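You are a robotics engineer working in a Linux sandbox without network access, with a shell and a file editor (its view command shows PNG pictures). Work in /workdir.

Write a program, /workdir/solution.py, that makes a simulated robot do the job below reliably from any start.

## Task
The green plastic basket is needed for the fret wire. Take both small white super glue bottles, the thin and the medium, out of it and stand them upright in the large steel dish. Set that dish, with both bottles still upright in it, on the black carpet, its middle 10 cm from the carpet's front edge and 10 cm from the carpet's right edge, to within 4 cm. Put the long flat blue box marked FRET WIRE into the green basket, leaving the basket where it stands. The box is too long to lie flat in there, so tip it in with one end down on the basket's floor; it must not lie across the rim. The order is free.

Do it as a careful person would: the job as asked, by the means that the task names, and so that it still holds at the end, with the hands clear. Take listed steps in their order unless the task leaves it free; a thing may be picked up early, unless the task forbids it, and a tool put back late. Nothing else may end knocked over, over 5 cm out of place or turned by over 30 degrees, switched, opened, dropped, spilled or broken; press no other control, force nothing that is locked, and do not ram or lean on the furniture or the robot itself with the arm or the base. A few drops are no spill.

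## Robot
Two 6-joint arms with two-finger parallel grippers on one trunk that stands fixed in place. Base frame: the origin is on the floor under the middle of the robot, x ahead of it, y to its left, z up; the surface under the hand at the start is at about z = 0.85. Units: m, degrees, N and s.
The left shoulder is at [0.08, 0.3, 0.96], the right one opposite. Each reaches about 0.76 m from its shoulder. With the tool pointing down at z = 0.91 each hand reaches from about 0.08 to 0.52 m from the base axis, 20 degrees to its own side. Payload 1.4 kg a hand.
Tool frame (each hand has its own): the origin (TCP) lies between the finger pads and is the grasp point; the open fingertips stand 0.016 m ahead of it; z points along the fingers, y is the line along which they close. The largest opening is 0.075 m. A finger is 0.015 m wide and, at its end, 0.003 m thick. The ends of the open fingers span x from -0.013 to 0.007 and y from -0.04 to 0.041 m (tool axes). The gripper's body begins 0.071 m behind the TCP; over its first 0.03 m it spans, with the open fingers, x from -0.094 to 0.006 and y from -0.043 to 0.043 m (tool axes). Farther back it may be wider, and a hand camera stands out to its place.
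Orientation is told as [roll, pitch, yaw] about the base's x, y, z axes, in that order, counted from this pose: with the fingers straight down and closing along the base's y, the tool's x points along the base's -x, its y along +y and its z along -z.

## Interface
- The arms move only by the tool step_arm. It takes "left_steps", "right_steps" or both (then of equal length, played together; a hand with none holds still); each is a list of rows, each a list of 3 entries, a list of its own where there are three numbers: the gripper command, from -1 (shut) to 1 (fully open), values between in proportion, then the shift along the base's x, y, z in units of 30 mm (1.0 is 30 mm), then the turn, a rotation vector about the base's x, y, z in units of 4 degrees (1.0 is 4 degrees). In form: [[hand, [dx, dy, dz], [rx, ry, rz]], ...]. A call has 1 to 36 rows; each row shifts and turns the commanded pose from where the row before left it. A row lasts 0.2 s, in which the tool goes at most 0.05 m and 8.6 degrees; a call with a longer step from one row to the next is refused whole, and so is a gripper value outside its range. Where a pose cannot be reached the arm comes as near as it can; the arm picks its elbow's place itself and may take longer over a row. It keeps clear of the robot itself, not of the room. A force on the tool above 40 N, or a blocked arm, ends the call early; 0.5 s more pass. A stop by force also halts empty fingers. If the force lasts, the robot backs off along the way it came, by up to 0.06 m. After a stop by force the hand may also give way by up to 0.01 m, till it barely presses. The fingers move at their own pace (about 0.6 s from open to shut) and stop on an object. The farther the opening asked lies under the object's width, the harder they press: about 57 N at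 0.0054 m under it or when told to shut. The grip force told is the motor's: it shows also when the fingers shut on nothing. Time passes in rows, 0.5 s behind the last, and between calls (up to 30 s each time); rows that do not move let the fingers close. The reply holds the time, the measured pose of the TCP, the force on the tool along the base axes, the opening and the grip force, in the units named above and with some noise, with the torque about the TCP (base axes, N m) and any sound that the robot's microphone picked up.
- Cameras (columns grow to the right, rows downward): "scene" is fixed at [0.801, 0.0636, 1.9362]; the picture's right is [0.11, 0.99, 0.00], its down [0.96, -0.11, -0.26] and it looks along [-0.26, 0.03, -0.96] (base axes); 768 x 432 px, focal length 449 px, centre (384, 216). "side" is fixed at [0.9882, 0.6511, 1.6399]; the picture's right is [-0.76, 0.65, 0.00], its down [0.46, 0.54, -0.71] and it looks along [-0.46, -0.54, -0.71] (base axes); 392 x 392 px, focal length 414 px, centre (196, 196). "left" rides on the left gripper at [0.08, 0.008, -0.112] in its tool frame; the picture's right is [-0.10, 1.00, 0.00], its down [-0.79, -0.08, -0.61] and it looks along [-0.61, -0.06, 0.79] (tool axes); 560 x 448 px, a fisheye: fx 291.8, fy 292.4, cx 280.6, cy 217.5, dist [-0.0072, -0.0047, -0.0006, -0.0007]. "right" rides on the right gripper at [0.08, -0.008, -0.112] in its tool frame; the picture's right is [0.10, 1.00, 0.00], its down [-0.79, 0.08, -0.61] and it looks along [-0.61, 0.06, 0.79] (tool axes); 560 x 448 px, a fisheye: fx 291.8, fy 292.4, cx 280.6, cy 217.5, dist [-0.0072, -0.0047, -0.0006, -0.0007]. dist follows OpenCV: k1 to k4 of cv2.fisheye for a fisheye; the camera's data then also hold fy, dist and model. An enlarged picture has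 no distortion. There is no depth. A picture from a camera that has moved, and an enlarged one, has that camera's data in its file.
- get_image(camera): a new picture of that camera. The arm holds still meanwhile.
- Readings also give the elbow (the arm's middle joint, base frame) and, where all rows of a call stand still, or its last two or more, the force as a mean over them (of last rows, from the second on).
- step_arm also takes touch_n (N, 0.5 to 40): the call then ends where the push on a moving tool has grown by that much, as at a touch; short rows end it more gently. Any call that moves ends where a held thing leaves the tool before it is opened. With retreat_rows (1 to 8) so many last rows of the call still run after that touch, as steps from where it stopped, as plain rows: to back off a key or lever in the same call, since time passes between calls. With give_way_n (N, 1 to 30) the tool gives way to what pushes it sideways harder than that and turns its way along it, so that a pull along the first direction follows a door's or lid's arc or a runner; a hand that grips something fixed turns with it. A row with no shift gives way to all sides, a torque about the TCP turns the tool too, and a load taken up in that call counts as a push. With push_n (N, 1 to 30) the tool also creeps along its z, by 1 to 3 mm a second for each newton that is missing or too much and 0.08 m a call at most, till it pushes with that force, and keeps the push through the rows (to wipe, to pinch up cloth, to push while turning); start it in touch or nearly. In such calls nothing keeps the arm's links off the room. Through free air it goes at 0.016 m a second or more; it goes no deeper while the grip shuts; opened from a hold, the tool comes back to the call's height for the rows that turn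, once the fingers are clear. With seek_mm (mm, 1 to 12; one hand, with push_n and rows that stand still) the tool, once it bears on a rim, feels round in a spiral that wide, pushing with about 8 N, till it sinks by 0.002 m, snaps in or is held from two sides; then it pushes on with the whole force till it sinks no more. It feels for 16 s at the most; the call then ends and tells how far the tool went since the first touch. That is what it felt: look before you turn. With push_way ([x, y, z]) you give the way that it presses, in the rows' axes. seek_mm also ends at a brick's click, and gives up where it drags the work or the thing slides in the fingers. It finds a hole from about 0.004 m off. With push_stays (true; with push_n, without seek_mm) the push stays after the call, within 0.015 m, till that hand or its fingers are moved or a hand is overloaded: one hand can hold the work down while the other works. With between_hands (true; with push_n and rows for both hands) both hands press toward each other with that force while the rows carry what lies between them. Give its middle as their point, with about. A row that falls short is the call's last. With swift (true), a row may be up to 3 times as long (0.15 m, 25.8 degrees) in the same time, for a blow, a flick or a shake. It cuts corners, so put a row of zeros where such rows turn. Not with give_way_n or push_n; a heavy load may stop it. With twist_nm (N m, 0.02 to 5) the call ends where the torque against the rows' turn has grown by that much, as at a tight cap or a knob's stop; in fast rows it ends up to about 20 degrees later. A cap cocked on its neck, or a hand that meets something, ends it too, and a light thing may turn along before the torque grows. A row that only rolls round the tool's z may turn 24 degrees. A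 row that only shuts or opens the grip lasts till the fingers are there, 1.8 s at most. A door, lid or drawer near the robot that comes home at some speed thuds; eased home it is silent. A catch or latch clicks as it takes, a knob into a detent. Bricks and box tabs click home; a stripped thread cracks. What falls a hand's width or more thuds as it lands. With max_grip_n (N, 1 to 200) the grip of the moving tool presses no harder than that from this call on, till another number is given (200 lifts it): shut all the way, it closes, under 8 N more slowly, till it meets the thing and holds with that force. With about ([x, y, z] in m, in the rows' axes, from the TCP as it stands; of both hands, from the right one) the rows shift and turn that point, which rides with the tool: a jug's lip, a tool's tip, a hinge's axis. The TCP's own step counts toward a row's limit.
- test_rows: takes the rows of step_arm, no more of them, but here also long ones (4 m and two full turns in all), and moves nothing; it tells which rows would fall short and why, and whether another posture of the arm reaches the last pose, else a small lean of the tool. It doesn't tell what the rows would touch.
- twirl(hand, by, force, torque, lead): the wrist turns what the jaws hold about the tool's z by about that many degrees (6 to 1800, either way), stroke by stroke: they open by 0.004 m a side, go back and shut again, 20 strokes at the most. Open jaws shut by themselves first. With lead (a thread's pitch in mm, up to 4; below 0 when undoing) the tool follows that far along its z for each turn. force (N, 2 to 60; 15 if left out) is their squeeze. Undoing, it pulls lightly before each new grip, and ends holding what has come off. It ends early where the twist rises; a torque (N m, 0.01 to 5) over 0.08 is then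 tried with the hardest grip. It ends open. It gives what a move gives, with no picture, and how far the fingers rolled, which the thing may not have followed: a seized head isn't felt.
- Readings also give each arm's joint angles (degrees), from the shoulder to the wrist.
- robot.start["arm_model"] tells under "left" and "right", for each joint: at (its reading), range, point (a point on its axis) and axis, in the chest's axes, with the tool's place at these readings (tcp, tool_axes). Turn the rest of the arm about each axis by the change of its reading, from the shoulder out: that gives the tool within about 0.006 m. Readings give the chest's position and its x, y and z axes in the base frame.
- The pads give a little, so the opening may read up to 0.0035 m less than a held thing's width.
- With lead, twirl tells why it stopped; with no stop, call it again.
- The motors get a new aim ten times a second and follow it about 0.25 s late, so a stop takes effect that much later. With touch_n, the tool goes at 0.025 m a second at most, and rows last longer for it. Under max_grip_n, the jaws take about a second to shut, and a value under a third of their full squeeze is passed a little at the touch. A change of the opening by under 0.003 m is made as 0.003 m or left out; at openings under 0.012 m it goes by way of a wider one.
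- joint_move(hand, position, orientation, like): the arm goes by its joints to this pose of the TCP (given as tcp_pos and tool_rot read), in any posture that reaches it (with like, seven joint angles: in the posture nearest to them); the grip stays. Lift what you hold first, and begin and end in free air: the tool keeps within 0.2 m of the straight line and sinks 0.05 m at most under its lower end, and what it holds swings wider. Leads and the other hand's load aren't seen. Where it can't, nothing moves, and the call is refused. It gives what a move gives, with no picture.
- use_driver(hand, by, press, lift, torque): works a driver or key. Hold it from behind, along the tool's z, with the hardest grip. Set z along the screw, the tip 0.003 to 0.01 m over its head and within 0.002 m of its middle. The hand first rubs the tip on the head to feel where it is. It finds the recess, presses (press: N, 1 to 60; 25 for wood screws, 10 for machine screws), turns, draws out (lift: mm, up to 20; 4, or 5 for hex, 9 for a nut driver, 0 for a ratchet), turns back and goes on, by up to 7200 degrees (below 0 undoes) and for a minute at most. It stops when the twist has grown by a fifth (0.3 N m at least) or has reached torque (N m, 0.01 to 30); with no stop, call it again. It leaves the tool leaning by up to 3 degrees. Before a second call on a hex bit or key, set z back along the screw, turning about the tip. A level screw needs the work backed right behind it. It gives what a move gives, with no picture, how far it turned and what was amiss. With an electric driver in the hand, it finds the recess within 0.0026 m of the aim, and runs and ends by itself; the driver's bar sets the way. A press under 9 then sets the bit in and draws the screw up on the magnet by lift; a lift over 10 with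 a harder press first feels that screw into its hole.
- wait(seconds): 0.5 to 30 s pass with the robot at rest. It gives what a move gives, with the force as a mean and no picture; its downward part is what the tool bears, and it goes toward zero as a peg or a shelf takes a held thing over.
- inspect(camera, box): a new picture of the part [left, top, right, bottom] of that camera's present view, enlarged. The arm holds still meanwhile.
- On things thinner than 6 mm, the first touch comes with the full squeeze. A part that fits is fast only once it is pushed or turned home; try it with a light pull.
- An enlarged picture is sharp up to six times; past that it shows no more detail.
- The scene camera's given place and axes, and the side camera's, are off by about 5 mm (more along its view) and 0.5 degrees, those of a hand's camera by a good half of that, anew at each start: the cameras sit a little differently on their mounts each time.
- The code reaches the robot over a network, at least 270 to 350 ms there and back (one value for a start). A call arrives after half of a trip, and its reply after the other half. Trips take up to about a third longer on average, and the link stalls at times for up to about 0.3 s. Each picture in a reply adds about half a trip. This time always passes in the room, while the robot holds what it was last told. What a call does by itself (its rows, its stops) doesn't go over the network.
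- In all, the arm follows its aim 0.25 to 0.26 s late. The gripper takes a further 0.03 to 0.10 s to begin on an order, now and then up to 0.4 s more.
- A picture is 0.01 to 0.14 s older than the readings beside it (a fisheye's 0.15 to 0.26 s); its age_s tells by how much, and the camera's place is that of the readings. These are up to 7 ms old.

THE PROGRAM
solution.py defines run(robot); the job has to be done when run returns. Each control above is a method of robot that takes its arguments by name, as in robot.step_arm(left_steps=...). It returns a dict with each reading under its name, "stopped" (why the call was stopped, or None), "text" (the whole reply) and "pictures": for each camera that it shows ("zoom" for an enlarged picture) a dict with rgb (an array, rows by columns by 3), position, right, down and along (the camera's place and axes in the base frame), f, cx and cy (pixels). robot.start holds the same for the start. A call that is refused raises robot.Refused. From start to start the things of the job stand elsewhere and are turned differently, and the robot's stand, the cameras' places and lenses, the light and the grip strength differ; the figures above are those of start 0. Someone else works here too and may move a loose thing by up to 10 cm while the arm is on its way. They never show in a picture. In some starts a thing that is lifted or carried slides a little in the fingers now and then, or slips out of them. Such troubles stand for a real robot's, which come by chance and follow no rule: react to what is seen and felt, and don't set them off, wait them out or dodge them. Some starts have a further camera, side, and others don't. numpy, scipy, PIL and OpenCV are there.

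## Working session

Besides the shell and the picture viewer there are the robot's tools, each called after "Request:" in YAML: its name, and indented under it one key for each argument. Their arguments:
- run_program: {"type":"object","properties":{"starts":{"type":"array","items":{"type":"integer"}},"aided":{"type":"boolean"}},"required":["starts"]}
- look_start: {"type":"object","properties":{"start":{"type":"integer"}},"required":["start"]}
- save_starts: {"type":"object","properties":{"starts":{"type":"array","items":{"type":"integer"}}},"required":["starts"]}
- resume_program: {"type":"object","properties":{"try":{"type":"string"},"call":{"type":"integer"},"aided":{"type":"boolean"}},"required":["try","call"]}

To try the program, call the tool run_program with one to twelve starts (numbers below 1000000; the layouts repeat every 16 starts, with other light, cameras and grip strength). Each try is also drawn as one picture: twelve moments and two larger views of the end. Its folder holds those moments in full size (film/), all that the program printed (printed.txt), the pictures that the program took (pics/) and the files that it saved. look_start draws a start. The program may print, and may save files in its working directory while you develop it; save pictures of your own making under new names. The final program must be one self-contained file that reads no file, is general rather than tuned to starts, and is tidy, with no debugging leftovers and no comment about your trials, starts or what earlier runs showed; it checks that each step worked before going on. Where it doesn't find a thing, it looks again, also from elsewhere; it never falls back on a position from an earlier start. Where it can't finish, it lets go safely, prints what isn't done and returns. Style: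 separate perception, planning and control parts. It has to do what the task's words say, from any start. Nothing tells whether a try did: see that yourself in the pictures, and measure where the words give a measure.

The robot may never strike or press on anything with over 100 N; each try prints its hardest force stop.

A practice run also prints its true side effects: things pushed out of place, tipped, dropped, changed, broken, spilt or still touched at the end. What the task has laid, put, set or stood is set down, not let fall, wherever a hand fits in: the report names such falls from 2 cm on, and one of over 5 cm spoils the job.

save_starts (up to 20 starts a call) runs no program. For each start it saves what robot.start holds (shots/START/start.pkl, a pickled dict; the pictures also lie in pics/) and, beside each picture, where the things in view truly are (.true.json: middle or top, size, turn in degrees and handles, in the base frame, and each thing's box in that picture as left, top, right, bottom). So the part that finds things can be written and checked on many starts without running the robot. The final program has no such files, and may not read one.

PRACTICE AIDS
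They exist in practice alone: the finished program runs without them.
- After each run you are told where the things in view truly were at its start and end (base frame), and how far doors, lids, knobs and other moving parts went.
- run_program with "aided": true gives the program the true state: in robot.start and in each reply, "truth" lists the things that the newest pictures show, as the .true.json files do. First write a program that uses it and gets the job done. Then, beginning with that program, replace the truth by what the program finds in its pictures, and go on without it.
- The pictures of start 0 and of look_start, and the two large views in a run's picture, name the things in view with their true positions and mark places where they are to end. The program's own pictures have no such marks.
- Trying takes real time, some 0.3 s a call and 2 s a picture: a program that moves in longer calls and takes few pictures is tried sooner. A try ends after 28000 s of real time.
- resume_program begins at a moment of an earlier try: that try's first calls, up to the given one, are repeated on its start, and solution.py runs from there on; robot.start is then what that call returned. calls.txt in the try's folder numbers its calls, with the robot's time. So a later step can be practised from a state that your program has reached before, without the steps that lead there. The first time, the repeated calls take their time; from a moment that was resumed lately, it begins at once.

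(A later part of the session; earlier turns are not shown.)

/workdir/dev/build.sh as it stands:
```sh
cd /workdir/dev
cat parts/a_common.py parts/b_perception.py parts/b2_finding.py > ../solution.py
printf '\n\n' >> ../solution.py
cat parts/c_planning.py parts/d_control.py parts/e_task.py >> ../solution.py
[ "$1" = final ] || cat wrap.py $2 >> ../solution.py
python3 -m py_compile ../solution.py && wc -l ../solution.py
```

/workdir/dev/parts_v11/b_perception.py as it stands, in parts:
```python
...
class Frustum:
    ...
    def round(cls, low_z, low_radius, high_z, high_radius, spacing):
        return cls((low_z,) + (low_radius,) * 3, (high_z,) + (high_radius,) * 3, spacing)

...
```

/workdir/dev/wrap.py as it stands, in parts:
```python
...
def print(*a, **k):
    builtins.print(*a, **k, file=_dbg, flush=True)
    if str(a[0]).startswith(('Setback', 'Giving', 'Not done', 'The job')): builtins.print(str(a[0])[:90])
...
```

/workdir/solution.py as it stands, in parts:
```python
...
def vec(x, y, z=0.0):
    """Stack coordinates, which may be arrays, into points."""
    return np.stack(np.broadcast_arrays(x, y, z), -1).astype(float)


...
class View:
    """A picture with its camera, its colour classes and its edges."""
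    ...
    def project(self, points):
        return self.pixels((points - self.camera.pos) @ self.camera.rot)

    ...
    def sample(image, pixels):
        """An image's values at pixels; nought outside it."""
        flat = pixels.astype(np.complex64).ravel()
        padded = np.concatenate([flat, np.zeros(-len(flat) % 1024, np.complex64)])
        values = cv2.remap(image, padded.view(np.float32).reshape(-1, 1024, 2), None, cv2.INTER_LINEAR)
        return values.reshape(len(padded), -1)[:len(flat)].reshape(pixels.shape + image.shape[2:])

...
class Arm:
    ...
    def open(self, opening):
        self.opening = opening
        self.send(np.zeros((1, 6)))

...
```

View /workdir/runs/037_start268/film.png

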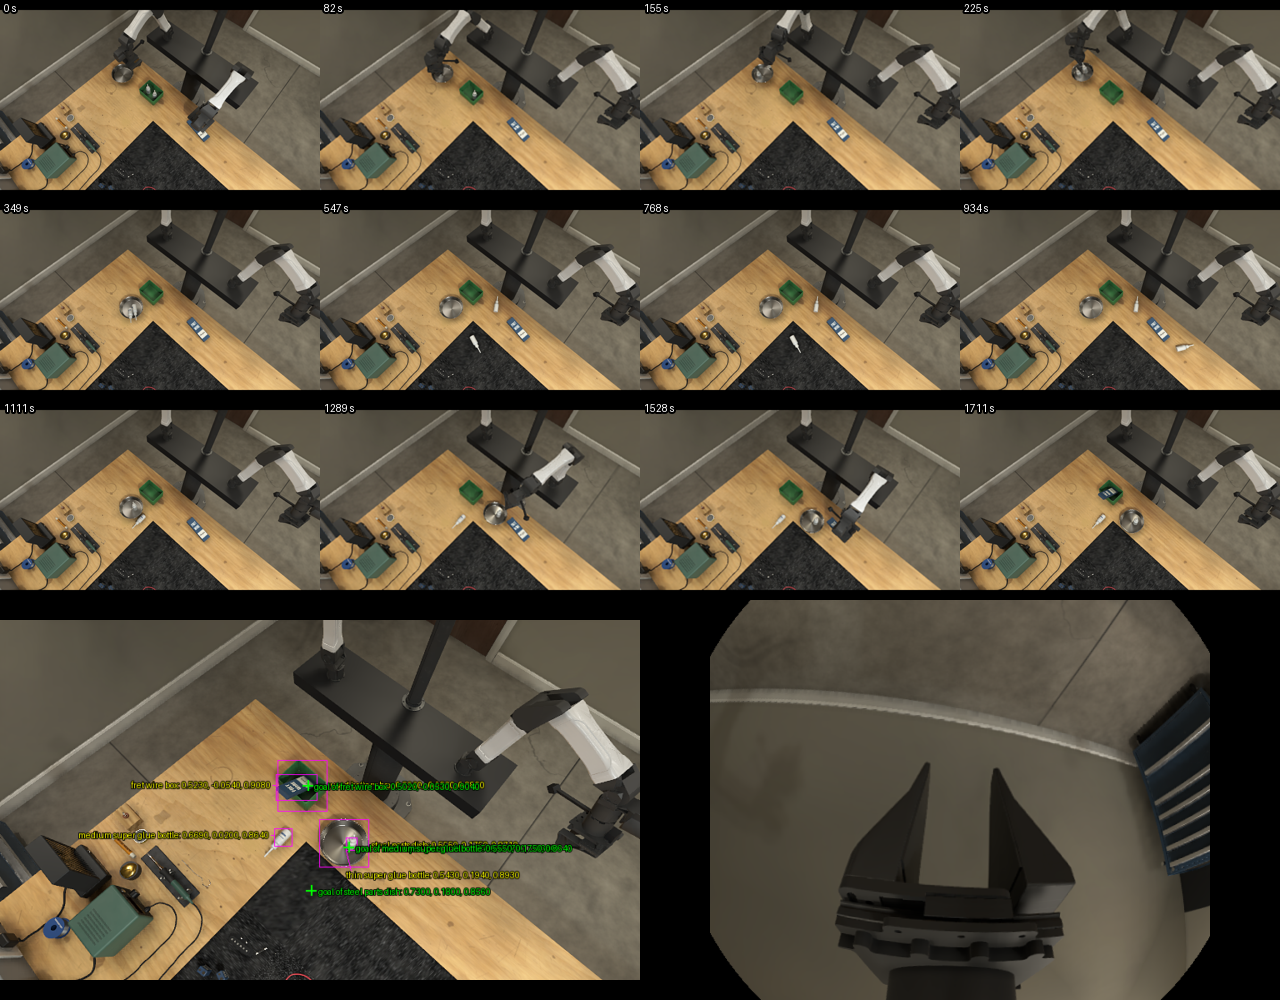

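```bash
cd /workdir; cat dev/wrap.py; grep -n inspect -B1 runs/037_start268/calls.txt | grep get_image | cut -d- -f2 | tr '\n' ';'
```

```text
# ---------------- dev wrapper ----------------
import pickle, time, sys, builtins
np.set_printoptions(precision=3, suppress=True, linewidth=200)
LOG = []
_dbg = open('debug.txt', 'w'); _steps = open('steps.txt', 'w')
def print(*a, **k):
    builtins.print(*a, **k, file=_dbg, flush=True)
    if str(a[0]).startswith(('Setback', 'Giving', 'Not done', 'The job')): builtins.print(str(a[0])[:90])
BAL = {}
def _brief(truth):
    return ' | '.join(f"{t['name'][:4]} {t['centre']} y{t['yaw']:.0f} t{t['tilt']}" for t in truth or [] if 'centre' in t and any(n in t['name'] for n in ('glue bottle', 'steel', 'battery box', 'fret'))).replace(', ', ' ')
class Spy:
    def __init__(s, robot): s.r = robot; s.start = robot.start; s.Refused = robot.Refused; s.tag = ''; s.n = 0; s.last = None
    def step_arm(s, **k):
        s.n += 1; r = s.r.step_arm(**k); side = 'left' if 'left_steps' in k else 'right'; s.last = r.get('truth')
        f = sys._getframe(1); names = []
        while f and f.f_code.co_name not in ('work', 'run'):
            if f.f_code.co_name not in ('send', '_send2', 'follow', 'trace', 'g', 'glide'): names.append(f.f_code.co_name)
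            f = f.f_back
        builtins.print(s.n, side[0], '<'.join(names[:3]), len(k[side + '_steps']), 't%.0f' % r['time_s'], np.array(r[side + '_tcp_pos']), 'w%.4f' % r[side + '_grip_width'], 'F', np.array(r[side + '_force']).round(0), (r['stopped'] or '')[:70], '#', _brief(s.last), file=_steps, flush=True)
        if 'out of reach' in r['text']: print('   REACH call', s.n, '<'.join(names[:3]), [l for l in r['text'].splitlines() if 'out of reach' in l][0][:200])
        if r['stopped']: print('   STOP call', s.n, '<'.join(names[:3]), r['stopped'][:75], 'w', r[side + '_grip_width'])
        return r
    def keep(s, reply, name, **k):
        p = dict(reply['pictures'][name]); p['rgb'] = cv2.imencode('.png', p['rgb'])[1]
        LOG.append(dict(tag=s.tag, camera=name, pic=p, truth=reply.get('truth'), call=s.n, **k)); return reply
    def get_image(s, camera): s.n += 1; return s.keep(s.r.get_image(camera=camera), camera)
    def inspect(s, camera, box): s.n += 1; return s.keep(s.r.inspect(camera=camera, box=box), 'zoom')
    def truth(s, tag):
        if s.last: print('   TRUE', tag, _brief(s.last))
def _wrap(cls, name, before=None, after=None):
    f = getattr(cls, name) if cls else globals()[name]
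    def g(*a, **k):
        if before: before(*a, **k)
        r = f(*a, **k)
        if after: after(r, *a, **k)
        return r
    setattr(cls, name, g) if cls else globals().__setitem__(name, g)
def _told(r, job):
    print('SURVEY call', SPY.n, ' '.join('%s%s%s' % (t.NAME[:3], t.xy, '' if t.pose.rot[2, 2] > .999 else 't%.0f' % np.degrees(np.arccos(t.pose.rot[2, 2]))) for t in job.room.things), 'goal', job.room.carpet.goal[:2])
    LOG.append(dict(tag='room', camera='', bare=job.bare, errors=job.calibration.values, things=[(type(t).__name__, np.array(t.pose.pos), np.array(t.pose.rot)) for t in job.room.things + [job.room.carpet]]))
    for e in LOG[::-1]:
        if e['camera'] == 'scene':
            if e['truth']: print('   TRUE', _brief(e['truth']))
            break
def _plan(step, job):
    if not step: return
    thing, plan = step; a = plan.start @ plan.grip; b = plan.goal @ plan.grip; k = job.arms[plan.side].kin
    print('PLAN', thing.NAME, plan.side, 'merit %.2f' % plan.merit, 'open', plan.opening, 'tilt %.0f' % np.degrees(np.arccos(-a.rot[2, 2])), np.degrees(k.joints(a)).round(), '->', plan.goal.pos, 't%.0f' % np.degrees(np.arccos(min(1, plan.goal.rot[2, 2]))), np.degrees(k.joints(b)).round(), '' if plan.route is None else 'top %.3f' % plan.route.pos[:, 2].max(), 'cpu %.0f' % time.process_time())
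_seen = {}
def _measured(r, view, reading, expected, spread, things, vessels): _seen.update(r=r, d=expected.nudge_to(r[0]), spread=spread)
def _aligned(r, job, arm, target, *a, **k):
    e = arm.reading.nudge_to(_seen['r'][0])
    print('   align', target.NAME, 'ok' if r else 'NO', (e[:3] * 1000).round(), np.degrees(e[3:]).round(1), 'change %.1f' % (1000 * length(_seen['d'][:3])), 'q %.2f' % _seen['r'][1], 'left %.1f' % (1000 * length(arm.tool.pos - _seen['r'][0].pos)))
    LOG[-1].update(tag='align ' + target.NAME, reading=(np.array(arm.reading.pos), np.array(arm.reading.rot)), width=arm.width, side=arm.side, ok=r,
                   error=(e[:3], e[3:]), things=[(type(t).__name__, np.array(t.pose.pos), np.array(t.pose.rot)) for t in job.room.things])
def _gripped(r, view, reading, kind, grip):
    d = grip.inverse().nudge_to(r[0].inverse()); print('   grip', (d[:3] * 1000).round(1), np.degrees(d[4]).round(1), 'q %.2f' % r[1])
_wrap(Job, 'survey', lambda j: setattr(SPY, 'tag', 'survey'), _told)
_wrap(Job, 'work', lambda j: BAL.update(j.eyes.balances))
_wrap(Job, 'choose', None, _plan)
_wrap(Job, 'sees', None, _aligned)
_wrap(None, 'measure_hand', None, _measured)
_wrap(None, 'measure_grip', None, _gripped)
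_wrap(Eyes, 'confirms', None, lambda r, *a: print('   confirms', r))
_wrap(Arm, 'shut', None, lambda r, a, f: (print('   width', a.width), SPY.truth('shut')))
_wrap(Arm, 'feel_down', lambda a, *x, **k: a.opening == 0 and SPY.truth('above'), lambda r, a, s, *x, **k: (print('   borne at %.4f' % (a.tool.pos[2] - s.pos[2] + .014)), a.opening == 0 and SPY.truth('down')))
_wrap(Job, 'withdraw', lambda j: SPY.truth('setback'))
_wrap(Job, 'put_back', lambda j, a, *x: print('   PUT BACK', repr(sys.exc_info()[1])[:80], a.width))
CMD = []; _cmd = {}
_send = Arm.send
def _send2(arm, steps, **k):
    c = _cmd.get(arm.side, arm.reading); before = arm.nominal.joints(c)
    for row in steps: c = c.nudged(row)
    _cmd[arm.side] = c
    try: _send(arm, steps, **k)
    except Setback:
        _cmd[arm.side] = arm.reading; CMD.append(None); raise
    CMD.append(dict(n=SPY.n, side=arm.side, cmd=arm.nominal.joints(c), before=before, joints=arm.joints, lead=arm.lead, width=arm.width, opening=arm.opening, pos=np.array(arm.reading.pos), cpos=np.array(c.pos)))
Arm.send = _send2
_run = run
def run(robot):
    global SPY
    SPY = Spy(robot)
    try: _run(SPY)
    finally:
        pickle.dump(CMD, open('cmd.pkl', 'wb'))
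        LOG.append(dict(tag='end', camera='', balances=BAL))
        pickle.dump(LOG, open('log.pkl', 'wb'))
5 14.0 s get_image;32 101.1 s get_image;61 180.9 s get_image;97 266.6 s get_image;123 348.5 s get_image;160 455.4 s get_image;190 547.1 s get_image;216 623.4 s get_image;242 698.9 s get_image;264 767.8 s get_image;301 864.5 s get_image;324 934.0 s get_image;350 1014.6 s get_image;383 1110.9 s get_image;427 1223.5 s get_image;472 1339.2 s get_image;519 1450.8 s get_image;556 1557.4 s get_image;603 1685.0 s get_image;
```

```bash
cd /workdir && python3 - <<'E'
import cv2, numpy as np, glob, json
p='runs/037_start268/pics/'
names=sorted(glob.glob(p+'*_scene.png'))[1:]
print([n.split('/')[-1][:3] for n in names], len(names))
j=json.load(open(names[0][:-3]+'json')); print({k:v for k,v in j.items() if k!='rgb'})
import solution as S
tiles=[]
for k,n in enumerate(names):
    j=json.load(open(n[:-3]+'json')); j['rgb']=cv2.imread(n)
    v=S.View(j)
    xs,ys=np.meshgrid(np.linspace(0.80,0.33,200),np.linspace(0.52,-0.38,384),indexing='ij')
    t=v.sample(cv2.imread(n).astype(np.float32),v.project(S.vec(xs,ys,0.86))).astype(np.uint8)
    cv2.putText(t,'%d:%s'%(k,n.split('/')[-1][:3]),(4,18),0,0.6,(0,255,255),2); tiles.append(t)
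while len(tiles)%4: tiles.append(0*tiles[0])
cv2.imwrite('pics/v.png',np.vstack([np.hstack(tiles[i:i+4]) for i in range(0,len(tiles),4)]))
E
```

```text
['006', '042', '077', '119', '148', '189', '221', '249', '277', '300', '339', '363', '390', '424', '469', '515', '563', '601', '649'] 19
{'position': [0.8279, 0.307, 1.91], 'right': [-0.6858, 0.7278, 0.0], 'down': [0.6683, 0.6297, -0.396], 'along': [-0.2882, -0.2716, -0.9182], 'f': 412.1, 'cx': 384.0, 'cy': 216.0, 'age_s': 0.043}
```

View /workdir/pics/v.png

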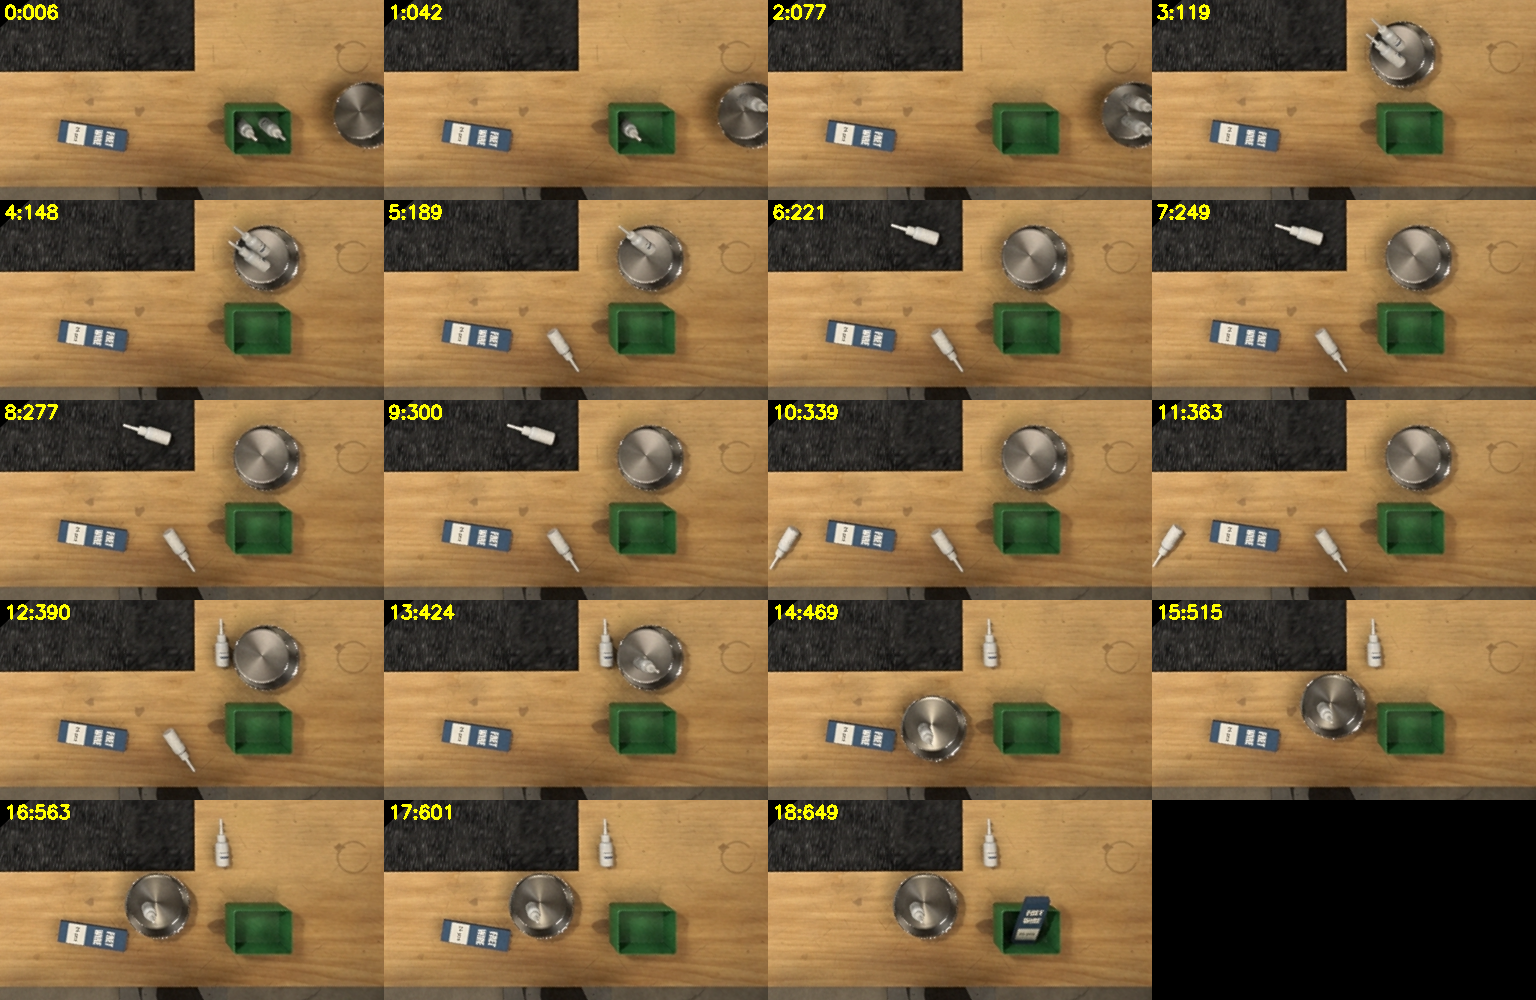

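```bash
cd /workdir && cat dev/t21.py; python3 dev/t21.py '03[0-4]*' 2>&1 | cut -c1-200 | head -70; ls dev; ls runs | tail -70 | tr '\n' ' '
```

```text
# dish carries: width at shut, along the carry, and the height at which it was borne
import glob,re,sys
for d in sorted(sum([glob.glob('/workdir/runs/'+p) for p in sys.argv[1:]],[])):
    try: S=open(d+'/steps.txt').read().splitlines(); D=open(d+'/debug.txt').read()
    except: continue
    plans=[]
    for blk in D.split('PLAN ')[1:]:
        if blk.startswith('dish') and 'width' in blk:
            m=re.search(r'borne at (\S+)',blk); t=re.search(r'tilt (\d+)',blk)
            before=D[:D.index(blk)].split('SURVEY')[-1].split('\n')[0]
            dx=re.search(r'dis\[\s*(\S+)\s+(\S+)\s*\]',before); n=0
            for b in re.findall(r'bot\[\s*(\S+)\s+(\S+)\s*\]',before):
                n+= dx and (float(b[0])-float(dx[1]))**2+(float(b[1])-float(dx[2]))**2<.07**2
            after=re.search(r'SURVEY.*',blk)
            plans.append((blk.split()[1][0],t[1],n,m and round(float(m[1])*1000),re.findall(r'bot\[[^\]]*\](t\d+)',after[0]) if after else '', 'SLIP' if 'left the tool' in blk else ''))
    k=0
    for i,l in enumerate(S):
        if ' shut<' in l and i+1<len(S) and 'carry_dish' in S[i+1]:
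            ws=[]; j=i
            while j<len(S) and (j==i or 'carry_dish' in S[j]): ws.append(float(re.search(r' w(\S+)',S[j])[1])*1000); j+=1
            p=plans[k] if k<len(plans) else None; k+=1
            if p and p[2]: print(d[14:],*p,' '.join('%.1f'%w for w in ws))
030_start216 l 36 2 -3 []  2.9 2.9 2.9 2.9 2.9 2.9 2.9 2.9 2.9 2.6
030_start217 l 36 2 -7 []  4.7 4.7 4.7 4.7 4.7 4.7 4.7 4.7 4.7 4.7
030_start218 r 25 2 0 []  2.5 2.5 2.5 2.5 2.5 2.5 2.5 2.5 2.5 2.5
030_start218 l 32 2 -3 []  4.3 4.3 4.3 4.3 4.3 4.3 4.3 4.3 4.3 4.3
030_start219 l 28 2 -4 []  4.5 4.5 4.5 4.5 4.5 4.5 4.5 4.5 4.5 4.5
030_start220 r 32 2 8 []  4.8 5.0 5.0 5.0 5.0 4.5 4.5 4.5 4.5 4.5
030_start220 l 53 2 None [] SLIP 4.6 4.7 4.5 4.2 4.3 4.3 4.3 0.0
030_start220 l 44 2 5 []  3.0 2.5 2.5 2.5 2.5 2.5 2.5 2.5 2.5 2.5
030_start221 r 53 2 7 []  5.1 5.1 5.1 5.1 5.1 4.7 4.7 4.7 4.7 4.7
030_start222 l 40 2 2 []  2.5 2.5 2.5 2.5 2.5 2.5 2.5 2.5 2.5 2.5
030_start223 r 36 2 -1 []  2.5 2.5 2.5 2.5 2.5 2.5 2.5 2.5 2.5 2.5
030_start223 l 40 2 -2 []  4.7 4.7 4.7 4.7 4.7 4.7 4.7 4.7 4.7 4.7
031_start224 l 40 2 14 ['t75', 't83']  4.8 5.2 5.2 5.2 5.2 4.4 4.4 4.4 3.3 2.2
031_start224 l 48 2 0 ['t86', 't67']  5.6 5.6 5.6 5.6 5.6 5.2 4.8 4.8 4.8 4.8
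031_start224 l 25 2 -4 ['t90', 't90']  5.2 5.2 5.2 5.2 5.2 5.2 5.2 5.2 5.2 5.2
031_start224 l 25 1 -1 ['t69', 't90']  3.7 3.7 4.1 4.1 4.1 4.1 4.1 4.1 4.1 4.1
031_start224 l 44 2 3 []  5.2 5.2 5.2 5.2 5.2 5.2 5.2 5.2 5.2 5.2
031_start225 l 40 2 1 []  2.8 2.8 2.8 2.8 2.8 2.8 2.8 2.8 2.8 2.8
031_start226 l 48 2 0 []  2.8 2.8 2.8 2.8 2.8 2.8 2.8 2.8 2.8 2.8
031_start227 l 28 2 -4 []  2.6 2.6 2.6 2.6 2.6 2.6 2.6 2.6 2.6 2.6
031_start228 l 25 2 -4 []  2.7 2.7 2.7 2.7 2.7 2.7 2.5 2.5 2.5 2.5
031_start229 l 25 2 -4 []  5.0 5.0 5.0 5.0 5.0 5.0 5.0 5.0 5.0 5.0
031_start230 l 36 2 14 ['t62', 't76']  2.8 2.8 2.8 2.8 2.8 2.8 2.6 2.4 2.4 2.6
031_start230 l 36 2 0 ['t63', 't76']  2.6 2.6 2.6 2.6 2.6 2.6 2.6 2.6 2.6 2.6
031_start230 l 25 2 -2 ['t66', 't78']  4.8 4.8 4.8 4.8 4.8 4.8 4.8 4.8 4.8 3.8
031_start230 l 25 2 -5 ['t81', 't80']  3.2 3.4 3.4 3.4 3.4 3.4 3.2 3.2 3.2 3.2
031_start230 l 28 2 2 []  2.8 2.8 2.8 2.8 2.8 2.8 2.8 2.8 2.6 2.6
031_start231 r 44 2 5 []  2.9 2.9 2.9 2.9 2.9 2.9 2.9 2.9 2.9 2.9
033_start232 l 40 2 2 []  3.0 3.0 3.0 3.0 3.0 3.0 3.2 3.2 3.2 3.2
033_start233 l 36 2 -4 []  4.8 4.8 4.8 4.8 4.8 4.8 4.8 4.8 4.8 4.8
033_start234 r 25 2 2 []  3.5 3.5 3.5 3.5 3.5 3.7 3.7 3.7 3.5 3.5
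033_start234 l 36 2 -1 []  4.6 4.6 4.6 4.6 4.6 4.6 4.6 4.6 4.6 4.6
033_start235 l 28 2 -9 []  3.8 3.8 3.8 3.8 3.8 3.8 3.8 3.8 3.8 3.8
033_start236 r 36 2 2 []  4.6 4.6 4.6 4.6 4.6 4.6 4.6 4.6 4.6 4.6
033_start236 l 53 2 None [] SLIP 2.8 2.8 2.8 2.8 2.8 0.0
033_start236 l 40 2 1 []  2.4 2.4 2.4 2.4 2.4 2.4 2.4 2.4 2.4 2.4
033_start237 r 53 2 6 []  4.0 4.0 4.0 4.0 4.0 4.0 4.0 4.0 4.0 4.0
033_start238 l 40 2 0 []  3.0 3.0 3.0 3.0 3.0 3.0 3.0 3.0 3.0 3.0
033_start239 r 36 2 -2 []  3.2 3.2 3.2 3.2 3.2 3.2 3.2 3.2 3.2 3.2
033_start239 l 36 2 -5 []  2.5 2.5 2.5 2.5 2.5 2.5 2.5 2.5 2.5 2.5
034_start240 l 44 2 0 []  4.4 4.4 4.4 4.4 4.4 4.4 4.4 4.4 4.4 4.4
034_start241 r 53 2 6 []  3.7 3.7 3.7 3.7 3.7 3.7 3.7 3.7 3.7 3.7
034_start241 l 53 2 -2 []  5.3 5.3 5.3 5.3 5.3 5.3 5.3 5.3 5.3 5.3
034_start242 l 53 2 9 []  2.4 2.4 2.4 2.4 2.4 2.4 2.4 2.4 2.4 2.4
034_start243 l 28 2 -2 []  2.7 2.7 2.7 2.7 2.7 2.7 2.7 2.7 2.7 2.7
034_start244 l 28 2 6 []  2.8 2.8 2.8 2.8 2.8 2.4 2.4 2.4 2.4 2.4
034_start245 l 25 2 10 []  2.7 2.7 2.7 2.7 2.7 2.7 2.7 2.7 2.5 2.7
034_start246 l 28 2 -4 []  2.4 2.4 2.4 2.4 2.4 2.4 2.4 2.4 2.4 2.4
034_start247 r 44 2 3 []  5.2 5.2 5.2 5.2 5.2 5.2 5.2 5.2 5.2 5.2
aided_task.py
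ak.py
base.py
build.sh
build_aided.sh
cam.py
e1.py
e2.py
e3.py
e4.py
e5.py
ed.py
err.pkl
final_a.py
h_cands.py
kin.py
lab.py
m16.py
mc.py
moves.py
p1.py
p2.py
p3.py
p4.py
p5.py
p6.py
parts
parts_v10
parts_v11
parts_v9
q1.py
q2.py
q3.py
q4.py
q5.py
q6.py
r44.pkl
sol_030.py
summ.py
t1.py
t10.py
t11.py
t12.py
t13.py
t14.py
t15.py
t16.py
t17.py
t18.py
t19.py
t2.py
t20.py
t21.py
t22.py
t23.py
t24.py
t25.py
t26.py
t27.py
t3.py
t4.py
t5.py
t6.py
t7.py
t8.py
t9.py
topple.pkl
v1.py
v2.py
v3.py
v4.py
v5.py
v6.py
v7.py
wrap.py
x_drop.py
x_h.py
x_reach.py
x_rim.py
x_shut.py
x_slip.py
x_swing.py
028_start100 028_start107 028_start109 028_start137 028_start5 028_start97 029_start107 029_start137 029_start97 030_start216 030_start217 030_start218 030_start219 030_start220 030_start221 030_start222 030_start223 031_start224 031_start225 031_start226 031_start227 031_start228 031_start229 031_start230 031_start231 032_start224 033_start232 033_start233 033_start234 033_start235 033_start236 033_start237 033_start238 033_start239 034_start240 034_start241 034_start242 034_start243 034_start244 034_start245 034_start246 034_start247 035_start248 035_start249 035_start250 035_start251 035_start252 035_start253 035_start254 035_start255 036_start256 036_start257 036_start258 036_start259 036_start260 036_start261 036_start262 036_start263 037_start264 037_start265 037_start266 037_start267 037_start268 037_start269 037_start270 037_start271 037_start272 037_start273 037_start274 037_start275 
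```

```bash
cd /workdir && cp solution.py dev/sol_037.py && rm -rf dev/parts_v12 && cp -r dev/parts dev/parts_v12 && cat dev/x_swing.py; echo ----; cat dev/x_h.py; echo ----; cat dev/x_slip.py; echo ----; sed -n 60,100p runs/037_start268/calls.txt | tr '\n' ';'; echo; grep -n "carry_dish\|shut<\|feel_down" runs/031_start230/steps.txt | cut -c1-120 | sed -n 20,50p
```

```text
def run(robot):
    global SPY
    SPY = Spy(robot)
    st = pickle.load(open('/workdir/shots/13/start.pkl', 'rb'))
    SPY.start = {**st, **robot.start, 'pictures': st['pictures']}
    arm = Arm(SPY, 'right', Calibration()); arm.opening = 0.; arm.lead = np.array([1, 1, -1, 0, 0, 0]) * arm.FRICTION_BAND
    arm.aim = arm.joints + arm.lead
    a = arm.tool.shifted(0.02 * UP); arm.settle(a)
    b = Pose([0.6498, 0.0564, 0.945], Rotation.from_euler('xyz', [-33.4, -50.3, 94.6], degrees=True).as_matrix() @ TOOL_DOWN)
    def dish(r): return [t['centre'] for t in r['truth'] if t['name'] == 'steel parts dish'][0]
    step = robot.step_arm
    def spy(**k):
        r = step(**k); show(r); return r
    def show(r): builtins.print('bend %.0f' % (r['right_joint angles'][3] - 12.5), 'z %.0f' % (1000 * r['right_tcp_pos'][2]), 'diff', (1000 * (np.array(r['right_tcp_pos']) - dish(r))).round(), np.round(r['right_force']), r['stopped'] or '')
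    robot.step_arm = spy
    for s in np.arange(0.2, 1.01, 0.1):
        arm.glide(a.nudged(s * a.nudge_to(b)), speed=0.05)
    for s in np.arange(0.9, 0.3, -0.2):
        arm.glide(a.nudged(s * a.nudge_to(b)), speed=0.05)
    builtins.print('at once'); arm.glide(a); arm.settle(a); arm.glide(b)
----

# imitate slips: open the fingers in mid-carry.  PLAN: list of kinds to drop, in order of their first chance
_step = Spy.step_arm
def _slipping(s, **k):
    side = 'left' if 'left_steps' in k else 'right'; rows = k[side + '_steps']
    if not hasattr(s, 'rng'):
        s.rng = np.random.default_rng(int(abs(s.start['left_force'][0] * 7919 + s.start['right_tcp_pos'][2] * 1e6 + s.start['left_tcp_pos'][1] * 1e7))); s.pending = list(KINDS(s.rng)); s.wait = None
    f = sys._getframe(1); names = {}
    while f: names[f.f_code.co_name] = f; f = f.f_back
    kind = None
    if 'move' in names and rows[0][0] == -1 and len(rows) > 3 and not {'take', 'lower_onto', 'put_back', 'holds'} & set(names):
        v = names['move'].f_locals; kind = v['thing'].NAME
        if kind == 'dish': kind = 'loaded' if len(v['riding']) > 1 else 'empty'
        if kind in ('loaded', 'empty') and 'carry' not in names: kind = None
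    if kind in s.pending:
        if s.wait is None: s.wait = s.rng.integers(2, {'bottle': 32, 'box': 45, 'loaded': 34, 'empty': 34}[kind])
        if s.wait < len(rows):
            cut = s.wait; s.wait = None; s.pending.remove(kind)
            loose = 2 * {'bottle': .04, 'box': .062, 'loaded': .02, 'empty': .02}[kind] / .075 - 1
            k[side + '_steps'] = rows[:cut] + [[loose, r[1], r[2]] for r in rows[cut:cut + 2]] + [[loose, [0, 0, 0], [0, 0, 0]]][:36 - cut - 2]
            r = dict(_step(s, **k)); r['stopped'] = 'stopped (imitated): the held thing left the tool'; print('   STOP imitated slip of', kind, 'call', s.n)
            return r
        s.wait -= len(rows)
    return _step(s, **k)
Spy.step_arm = _slipping
KINDS = lambda rng: ['bottle', 'box', 'empty']
----

# imitate slips: open the fingers in mid-carry.  PLAN: list of kinds to drop, in order of their first chance
_step = Spy.step_arm
def _slipping(s, **k):
    side = 'left' if 'left_steps' in k else 'right'; rows = k[side + '_steps']
    if not hasattr(s, 'rng'):
        s.rng = np.random.default_rng(int(abs(s.start['left_force'][0] * 7919 + s.start['right_tcp_pos'][2] * 1e6 + s.start['left_tcp_pos'][1] * 1e7))); s.pending = list(KINDS(s.rng)); s.wait = None
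    f = sys._getframe(1); names = {}
    while f: names[f.f_code.co_name] = f; f = f.f_back
    kind = None
    if 'move' in names and rows[0][0] == -1 and len(rows) > 3 and not {'take', 'lower_onto', 'put_back', 'holds'} & set(names):
        v = names['move'].f_locals; kind = v['thing'].NAME
        if kind == 'dish': kind = 'loaded' if len(v['riding']) > 1 else 'empty'
        if kind in ('loaded', 'empty') and 'carry' not in names: kind = None
    if kind in s.pending:
        if s.wait is None: s.wait = s.rng.integers(2, {'bottle': 32, 'box': 45, 'loaded': 34, 'empty': 34}[kind])
        if s.wait < len(rows):
            cut = s.wait; s.wait = None; s.pending.remove(kind)
            loose = 2 * {'bottle': .04, 'box': .062, 'loaded': .02, 'empty': .02}[kind] / .075 - 1
            k[side + '_steps'] = rows[:cut] + [[loose, r[1], r[2]] for r in rows[cut:cut + 2]] + [[loose, [0, 0, 0], [0, 0, 0]]][:36 - cut - 2]
            r = dict(_step(s, **k)); r['stopped'] = 'stopped (imitated): the held thing left the tool'; print('   STOP imitated slip of', kind, 'call', s.n)
            return r
        s.wait -= len(rows)
    return _step(s, **k)
Spy.step_arm = _slipping
----
60 180.6 s step_arm;61 180.9 s get_image;62 181.4 s inspect;63 183.2 s inspect;64 183.9 s inspect;65 201.8 s step_arm;66 206.9 s step_arm;67 207.3 s get_image;68 210.5 s step_arm;69 210.8 s get_image;70 213.9 s step_arm;71 216.2 s step_arm;72 219.1 s step_arm;73 221.2 s step_arm;74 223.3 s step_arm;75 225.2 s step_arm;76 226.8 s step_arm;77 229.9 s step_arm;78 232.4 s step_arm;79 234.9 s step_arm;80 237.4 s step_arm;81 239.8 s step_arm;82 241.1 s step_arm;83 242.3 s step_arm;84 244.0 s step_arm;85 245.3 s step_arm;86 246.6 s step_arm;87 247.9 s step_arm;88 249.1 s step_arm;89 250.4 s step_arm;90 251.6 s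 step_arm;91 252.9 s step_arm;92 254.4 s step_arm;93 255.4 s step_arm;94 256.7 s step_arm;95 259.5 s step_arm;96 266.2 s step_arm;97 266.6 s get_image;98 267.1 s inspect;99 268.9 s inspect;100 269.6 s inspect;
38:50 r feel_down<lower_onto<move 3 t146 [ 0.4   -0.174  0.889] w0.0044 F [-0. -1.  5.]  # 
49:67 l shut<take<move 2 t186 [0.457 0.124 0.893] w0.0272 F [-0.  1.  0.]  # 
54:73 l feel_down<lower_onto<move 4 t200 [ 0.418 -0.063  0.912] w0.0272 F [ 3. -2.  1.]  # 
55:74 l feel_down<lower_onto<move 3 t201 [ 0.417 -0.062  0.906] w0.0272 F [ 4. -4.  0.]  # 
56:75 l feel_down<lower_onto<move 3 t203 [ 0.417 -0.062  0.902] w0.0272 F [ 4. -4.  0.]  # 
57:76 l feel_down<lower_onto<move 3 t204 [ 0.417 -0.062  0.902] w0.0272 F [ 5. -5.  3.]  # 
58:77 l feel_down<lower_onto<move 3 t206 [ 0.419 -0.064  0.902] w0.0272 F [ 6. -6.  3.]  # 
59:78 l feel_down<lower_onto<move 2 t207 [ 0.419 -0.064  0.902] w0.0272 F [ 5. -5.  5.]  # 
60:79 l feel_down<lower_onto<move 4 t208 [ 0.418 -0.065  0.903] w0.0272 F [-3.  4. -3.]  # 
71:96 l shut<take<move 2 t250 [0.459 0.064 0.89 ] w0.0278 F [-3. -0.  2.]  # 
76:102 l feel_down<lower_onto<move 4 t266 [ 0.414 -0.11   0.907] w0.0278 F [ 0. -3.  1.]  # 
77:103 l feel_down<lower_onto<move 2 t267 [ 0.414 -0.11   0.904] w0.0278 F [-0. -0.  1.]  # 
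78:104 l feel_down<lower_onto<move 2 t268 [ 0.414 -0.11   0.899] w0.0278 F [ 1. -4.  1.]  # 
79:105 l feel_down<lower_onto<move 2 t270 [ 0.414 -0.111  0.898] w0.0278 F [-1. -1.  3.]  # 
80:106 l feel_down<lower_onto<move 2 t271 [ 0.417 -0.113  0.898] w0.0278 F [-0. -1.  4.]  # 
81:107 l feel_down<lower_onto<move 2 t272 [ 0.418 -0.114  0.898] w0.0278 F [ 1. -2.  4.]  # 
82:108 l feel_down<lower_onto<move 4 t274 [ 0.42  -0.115  0.9  ] w0.0278 F [ 3. -6.  0.]  # 
95:127 l shut<take<move 2 t320 [ 0.362 -0.106  0.872] w0.0028 F [-2.  2.  2.]  # 
96:128 l settle<carry_dish<move 8 t322 [ 0.352 -0.098  0.883] w0.0028 F [-1.  1. -6.]  # 
97:129 l settle<carry_dish<move 7 t324 [ 0.357 -0.106  0.892] w0.0028 F [ 2. -3. -6.]  # 
98:130 l settle<carry_dish<move 4 t326 [ 0.359 -0.107  0.898] w0.0028 F [ 3. -3. -4.]  # 
99:131 l settle<carry_dish<move 3 t328 [ 0.361 -0.107  0.899] w0.0028 F [ 1. -1. -5.]  # 
100:132 l carry<carry_dish<move 11 t331 [ 0.447 -0.085  0.899] w0.0028 F [-10.  11.  -5.]  # 
101:133 l carry<carry_dish<move 10 t334 [ 0.517 -0.048  0.895] w0.0026 F [-6.  4. -5.]  # 
102:134 l carry<carry_dish<move 10 t337 [0.568 0.007 0.894] w0.0024 F [-8.  4. -4.]  # 
103:135 l carry<carry_dish<move 10 t339 [0.606 0.081 0.896] w0.0024 F [ 3. -1. -4.]  # 
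104:136 l carry<carry_dish<move 11 t342 [0.626 0.164 0.906] w0.0026 F [ 9. -2. -2.]  # 
109:141 l feel_down<lower_onto<move 5 t350 [0.623 0.171 0.894] w0.0022 F [ 5. -2.  3.]  # 
110:142 l feel_down<lower_onto<move 2 t351 [0.624 0.171 0.894] w0.0022 F [ 4. -2.  4.]  # 
111:143 l feel_down<lower_onto<move 2 t352 [0.623 0.171 0.894] w0.0022 F [ 5. -2.  6.]  # 
112:144 l feel_down<lower_onto<move 2 t354 [0.624 0.171 0.894] w0.0022 F [ 4. -2.  7.]  # 
```

Request:
save_starts:
  starts: [268]

```text
shots/268: start.pkl, pics/000_scene.true.json, pics/000_right.true.json, pics/000_left.true.json, pics/000_side.true.json
```

```bash
cd /workdir && cat > dev/x_res.py <<'E'

# resume hook: start pictures and arm model from the saved start
_run2 = run
class _Resumed:
    def __init__(s, robot):
        st = pickle.load(open('/workdir/shots/%d/start.pkl' % RES_START, 'rb'))
        s.start = {**st, **robot.start, 'pictures': st['pictures']}; s.r = robot
    def __getattr__(s, n): return getattr(s.r, n)
def run(robot): _run2(_Resumed(robot))
E
(cat dev/x_res.py; echo "RES_START = 268; MOST_STEPS = 1") > dev/x_tmp.py; sh dev/build.sh x x_tmp.py
```

```text
2164 ../solution.py
```

Request:
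resume_program:
  try: "037_start268"
  call: 60
  aided: true

```text
start 268: the program ran to its end; ended at 278 s after 48 calls; force stops 0; side effects: glue tipped; glue tipped; picture: runs/039_start268/film.png
truly, at the start (base frame, m): thin super glue bottle middle [0.502, -0.021, 0.883], turned -90.0 degrees; parts dish top [0.532, -0.298, 0.864], turned -40.0 degrees; medium super glue bottle middle [0.502, -0.081, 0.883], turned -90.0 degrees; steel parts dish middle [0.532, -0.298, 0.871], turned -40.0 degrees; black bench carpet top [0.79, 0.3, 0.856], turned -90.0 degrees; fret wire box middle [0.475, 0.324, 0.857], turned 171.0 degrees; used battery box middle [0.502, -0.051, 0.885], turned -90.0 degrees; glue nozzle cap middle [0.502, -0.081, 0.938], turned -90.0 degrees; glue nozzle cap middle [0.502, -0.021, 0.94], turned -90.0 degrees
truly, at the end (base frame, m): thin super glue bottle middle [0.666, 0.006, 0.883], turned 143.0 degrees; parts dish top [0.669, -0.013, 0.864], turned -39.0 degrees; medium super glue bottle middle [0.699, 0.0, 0.887], turned 131.0 degrees; steel parts dish middle [0.669, -0.013, 0.871], turned -39.0 degrees; black bench carpet top [0.79, 0.3, 0.856], turned -90.0 degrees; fret wire box middle [0.475, 0.324, 0.857], turned 171.0 degrees; used battery box middle [0.502, -0.051, 0.885], turned -90.0 degrees
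Not done: both bottles upright in the dish; the dish at its place on the carpet; the box t
```

```bash
cd /workdir && grep -v TRUE runs/039_start268/debug.txt | cut -c1-220; grep "shut<\|carry_dish\|lower_onto" runs/039_start268/steps.txt | sed 's/| fret.*//; s/| used.*//' | cut -c1-260
```

```text
SURVEY call 8 bas[ 0.507 -0.072] dis[ 0.539 -0.322] box[0.479 0.304] bot[ 0.516 -0.32 ] bot[ 0.568 -0.32 ] goal [0.737 0.168]
PLAN dish right merit -4.35 open 0.036 tilt 36 [-16.  22.  92.  32.  10. -22.] -> [ 0.672 -0.04   0.85 ] t0 [ 19.  58.  32.  56. -10. -51.] top 0.872 cpu 16
   align dish ok [  4. -26.  -3.] [-0.5  0.4  2. ] change 26.0 q 0.88 left 0.1
   align dish ok [  4. -24.  -2.] [-0.6  0.7  1.2] change 1.4 q 0.84 left 0.7
   width 0.0046
   borne at 0.0059
SURVEY call 48 bas[ 0.507 -0.072] dis[ 0.675 -0.032] box[0.479 0.304] bot[ 0.689 -0.039]t66 bot[ 0.654 -0.034]t77 goal [0.737 0.168]
Not done: both bottles upright in the dish; the dish at its place on the carpet; the box tipped into the basket.
16 r shut<take<move 2 t225 [ 0.496 -0.357  0.886] w0.0046 F [-2.  0.  1.]  # thin [0.51 -0.296 0.894] y129 t1 | medi [0.562 -0.298 0.894] y160 t1 | stee [0.533 -0.298 0.872] y-41 t1 
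17 r settle<carry_dish<move 6 t227 [ 0.486 -0.357  0.892] w0.0046 F [ 0. -1. -6.]  # thin [0.5 -0.296 0.897] y128 t3 | medi [0.551 -0.299 0.894] y159 t3 | stee [0.521 -0.299 0.873] y-42 t3 
18 r settle<carry_dish<move 6 t229 [ 0.487 -0.359  0.897] w0.0046 F [-1.  0. -6.]  # thin [0.501 -0.297 0.902] y128 t3 | medi [0.553 -0.299 0.898] y159 t3 | stee [0.522 -0.299 0.878] y-42 t3 
19 r settle<carry_dish<move 5 t231 [ 0.492 -0.358  0.902] w0.0046 F [-4.  0. -6.]  # thin [0.506 -0.296 0.907] y129 t2 | medi [0.558 -0.299 0.905] y160 t2 | stee [0.528 -0.299 0.884] y-41 t2 
20 r settle<carry_dish<move 3 t232 [ 0.497 -0.358  0.907] w0.0046 F [ 7. -2. -4.]  # thin [0.51 -0.295 0.912] y129 t1 | medi [0.562 -0.297 0.911] y160 t1 | stee [0.532 -0.298 0.889] y-41 t1 
21 r carry<carry_dish<move 8 t236 [ 0.545 -0.311  0.906] w0.0046 F [-4. -0. -5.]  # thin [0.584 -0.216 0.899] y138 t70 | medi [0.617 -0.22 0.902] y109 t53 | stee [0.58 -0.252 0.883] y-38 t2 
22 r carry<carry_dish<move 8 t238 [ 0.584 -0.263  0.906] w0.0046 F [-7. -0. -5.]  # thin [0.622 -0.169 0.898] y138 t70 | medi [0.656 -0.173 0.902] y109 t53 | stee [0.619 -0.204 0.882] y-38 t2 
23 r carry<carry_dish<move 8 t240 [ 0.612 -0.206  0.906] w0.0046 F [-13.  -3.  -6.]  # thin [0.649 -0.112 0.897] y138 t70 | medi [0.683 -0.116 0.901] y109 t54 | stee [0.646 -0.148 0.881] y-38 t2 
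24 r carry<carry_dish<move 8 t243 [ 0.63  -0.144  0.906] w0.0046 F [10.  3. -2.]  # thin [0.667 -0.05 0.896] y138 t70 | medi [0.701 -0.054 0.9] y109 t54 | stee [0.664 -0.086 0.881] y-38 t2 
25 r carry<carry_dish<move 9 t246 [ 0.63  -0.076  0.906] w0.0046 F [-10.  -5.  -5.]  # thin [0.668 0.017 0.897] y138 t70 | medi [0.702 0.013 0.9] y109 t54 | stee [0.665 -0.019 0.881] y-38 t2 
26 r settle<lower_onto<move 2 t247 [ 0.63  -0.073  0.902] w0.0046 F [ 3.  1. -2.]  # thin [0.668 0.02 0.892] y138 t70 | medi [0.702 0.016 0.896] y109 t53 | stee [0.665 -0.015 0.876] y-38 t2 
27 r feel_down<lower_onto<move 3 t248 [ 0.633 -0.074  0.896] w0.0044 F [12.  5.  1.]  # thin [0.671 0.021 0.888] y138 t69 | medi [0.704 0.017 0.892] y108 t52 | stee [0.668 -0.014 0.872] y-38 t1 
28 r feel_down<lower_onto<move 2 t250 [ 0.633 -0.074  0.896] w0.0044 F [10.  4. -0.]  # thin [0.671 0.021 0.888] y138 t69 | medi [0.704 0.017 0.892] y108 t52 | stee [0.668 -0.014 0.871] y-38 t1 
29 r feel_down<lower_onto<move 2 t251 [ 0.634 -0.074  0.895] w0.0044 F [8. 4. 0.]  # thin [0.671 0.022 0.888] y138 t68 | medi [0.705 0.017 0.893] y108 t51 | stee [0.669 -0.014 0.872] y-38 t1 
30 r feel_down<lower_onto<move 3 t252 [ 0.634 -0.074  0.895] w0.0044 F [8. 4. 1.]  # thin [0.671 0.022 0.888] y138 t68 | medi [0.705 0.017 0.893] y108 t51 | stee [0.669 -0.014 0.872] y-38 t1 
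31 r feel_down<lower_onto<move 3 t254 [ 0.634 -0.074  0.895] w0.0044 F [9. 4. 3.]  # thin [0.671 0.022 0.888] y138 t68 | medi [0.705 0.017 0.893] y108 t51 | stee [0.669 -0.014 0.872] y-38 t1 
32 r feel_down<lower_onto<move 3 t255 [ 0.634 -0.075  0.894] w0.0044 F [12.  6.  3.]  # thin [0.671 0.022 0.889] y138 t67 | medi [0.705 0.017 0.894] y107 t51 | stee [0.669 -0.014 0.872] y-38 t2 
33 r feel_down<lower_onto<move 3 t257 [ 0.634 -0.074  0.894] w0.0044 F [5. 2. 4.]  # thin [0.671 0.022 0.889] y138 t67 | medi [0.705 0.017 0.894] y107 t50 | stee [0.669 -0.014 0.872] y-38 t2 
34 r feel_down<lower_onto<move 3 t258 [ 0.634 -0.074  0.894] w0.0044 F [1. 0. 0.]  # thin [0.671 0.021 0.889] y138 t67 | medi [0.705 0.017 0.894] y107 t50 | stee [0.669 -0.014 0.872] y-38 t2 
```

```bash
cd /workdir && sed -n '1,3p;15,26p;70,86p' runs/039_start268/calls.txt | tr '\n' ';'; wc -l runs/039_start268/calls.txt; ls runs | tail -3; python3 - <<'E'
import pickle, numpy as np
np.set_printoptions(precision=4,suppress=True,linewidth=200)
C=pickle.load(open('/workdir/runs/039_start268/cmd.pkl','rb'))
for c in C:
    if c and 15<=c['n']<=26: print(c['n'],np.degrees(c['cmd']).round(1),np.degrees(c['joints']).round(1),c['pos'],c['cpos'])
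L=pickle.load(open('/workdir/runs/039_start268/log.pkl','rb'))
print([t for t in L[0]['truth'] if 'steel' in t['name'] or 'thin' in t['name']])
E
```

```text
1 2.2 s step_arm;2 4.4 s step_arm;3 9.1 s step_arm;15 66.0 s step_arm;16 68.3 s step_arm;17 70.7 s step_arm;18 76.6 s step_arm;19 77.0 s get_image;20 79.9 s step_arm;21 81.8 s step_arm;22 83.3 s step_arm;23 84.6 s step_arm;24 85.8 s step_arm;25 87.1 s step_arm;26 88.3 s step_arm;70 212.8 s step_arm;71 213.2 s get_image;72 216.6 s step_arm;73 217.0 s get_image;74 219.4 s step_arm;75 221.7 s step_arm;76 224.6 s step_arm;77 226.7 s step_arm;78 228.8 s step_arm;79 230.7 s step_arm;80 232.3 s step_arm;81 235.5 s step_arm;82 238.0 s step_arm;83 240.5 s step_arm;84 243.1 s step_arm;85 245.8 s step_arm;86 247.0 s step_arm;108 runs/039_start268/calls.txt
037_start274
037_start275
039_start268
15 [-12.4  20.3  95.3  30.1   7.2 -27.1] [-12.9  18.9  95.9  29.8   7.6 -26.8] [ 0.4973 -0.3573  0.8883] [ 0.4987 -0.3551  0.8814]
16 [-12.4  20.3  95.3  30.1   7.2 -27.1] [-12.8  19.   96.2  29.7   7.5 -26.5] [ 0.4964 -0.3572  0.8864] [ 0.4987 -0.3551  0.8814]
17 [-12.4  17.2  91.5  35.3   7.4 -27.1] [-12.6  18.1  94.3  35.5   6.2 -26.5] [ 0.4856 -0.3568  0.8924] [ 0.5026 -0.355   0.9168]
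18 [-12.9  16.9  90.7  34.4   8.4 -27.2] [-12.8  17.9  93.5  36.2   6.1 -26.5] [ 0.4872 -0.3586  0.8973] [ 0.5101 -0.3576  0.9268]
19 [-12.9  16.6  90.3  33.5   9.1 -27.4] [-12.8  17.9  92.8  35.8   6.6 -26.4] [ 0.4925 -0.3584  0.9024] [ 0.5154 -0.3568  0.9333]
20 [-12.9  16.4  90.2  32.9   9.6 -27.6] [-12.9  17.7  92.6  35.    7.4 -26.4] [ 0.4969 -0.3581  0.9066] [ 0.5181 -0.356   0.937 ]
21 [ -4.9  26.2  78.3  35.8   4.2 -33.5] [ -5.   25.8  81.5  37.1   2.5 -32.5] [ 0.5454 -0.3114  0.906 ] [ 0.5657 -0.3072  0.9266]
22 [  1.7  34.4  65.6  39.9   0.2 -38.9] [  1.4  34.1  68.7  41.7  -1.1 -37.7] [ 0.5844 -0.263   0.906 ] [ 0.605  -0.2556  0.9282]
23 [  8.3  42.1  52.6  45.   -3.9 -44.3] [  8.2  41.8  56.2  46.8  -5.2 -42.9] [ 0.6115 -0.2057  0.9056] [ 0.6322 -0.1972  0.9299]
24 [ 14.8  50.3  37.9  51.7  -7.9 -49.8] [ 14.7  50.2  41.1  53.7  -9.  -48.5] [ 0.6296 -0.144   0.9065] [ 0.6475 -0.1337  0.9319]
25 [ 21.7  59.5  20.7  60.5 -12.  -55.6] [ 21.6  59.1  24.5  62.4 -12.7 -54.3] [ 0.6299 -0.0762  0.9064] [ 0.6467 -0.0658  0.9328]
26 [ 21.7  59.   22.4  58.5 -11.2 -56.1] [ 21.8  59.   25.9  61.  -12.5 -54.8] [ 0.6298 -0.0729  0.902 ] [ 0.6477 -0.0621  0.9306]
[{'name': 'thin super glue bottle', 'centre': [0.51, -0.296, 0.893], 'size': [0.028, 0.028, 0.059], 'yaw': 130.0, 'tilt': 0, 'foot_top_z': [0.864, 0.923]}, {'name': 'steel parts dish', 'centre': [0.532, -0.298, 0.871], 'size': [0.15, 0.146, 0.042], 'yaw': -40.0, 'tilt': 0, 'foot_top_z': [0.85, 0.892]}]
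```

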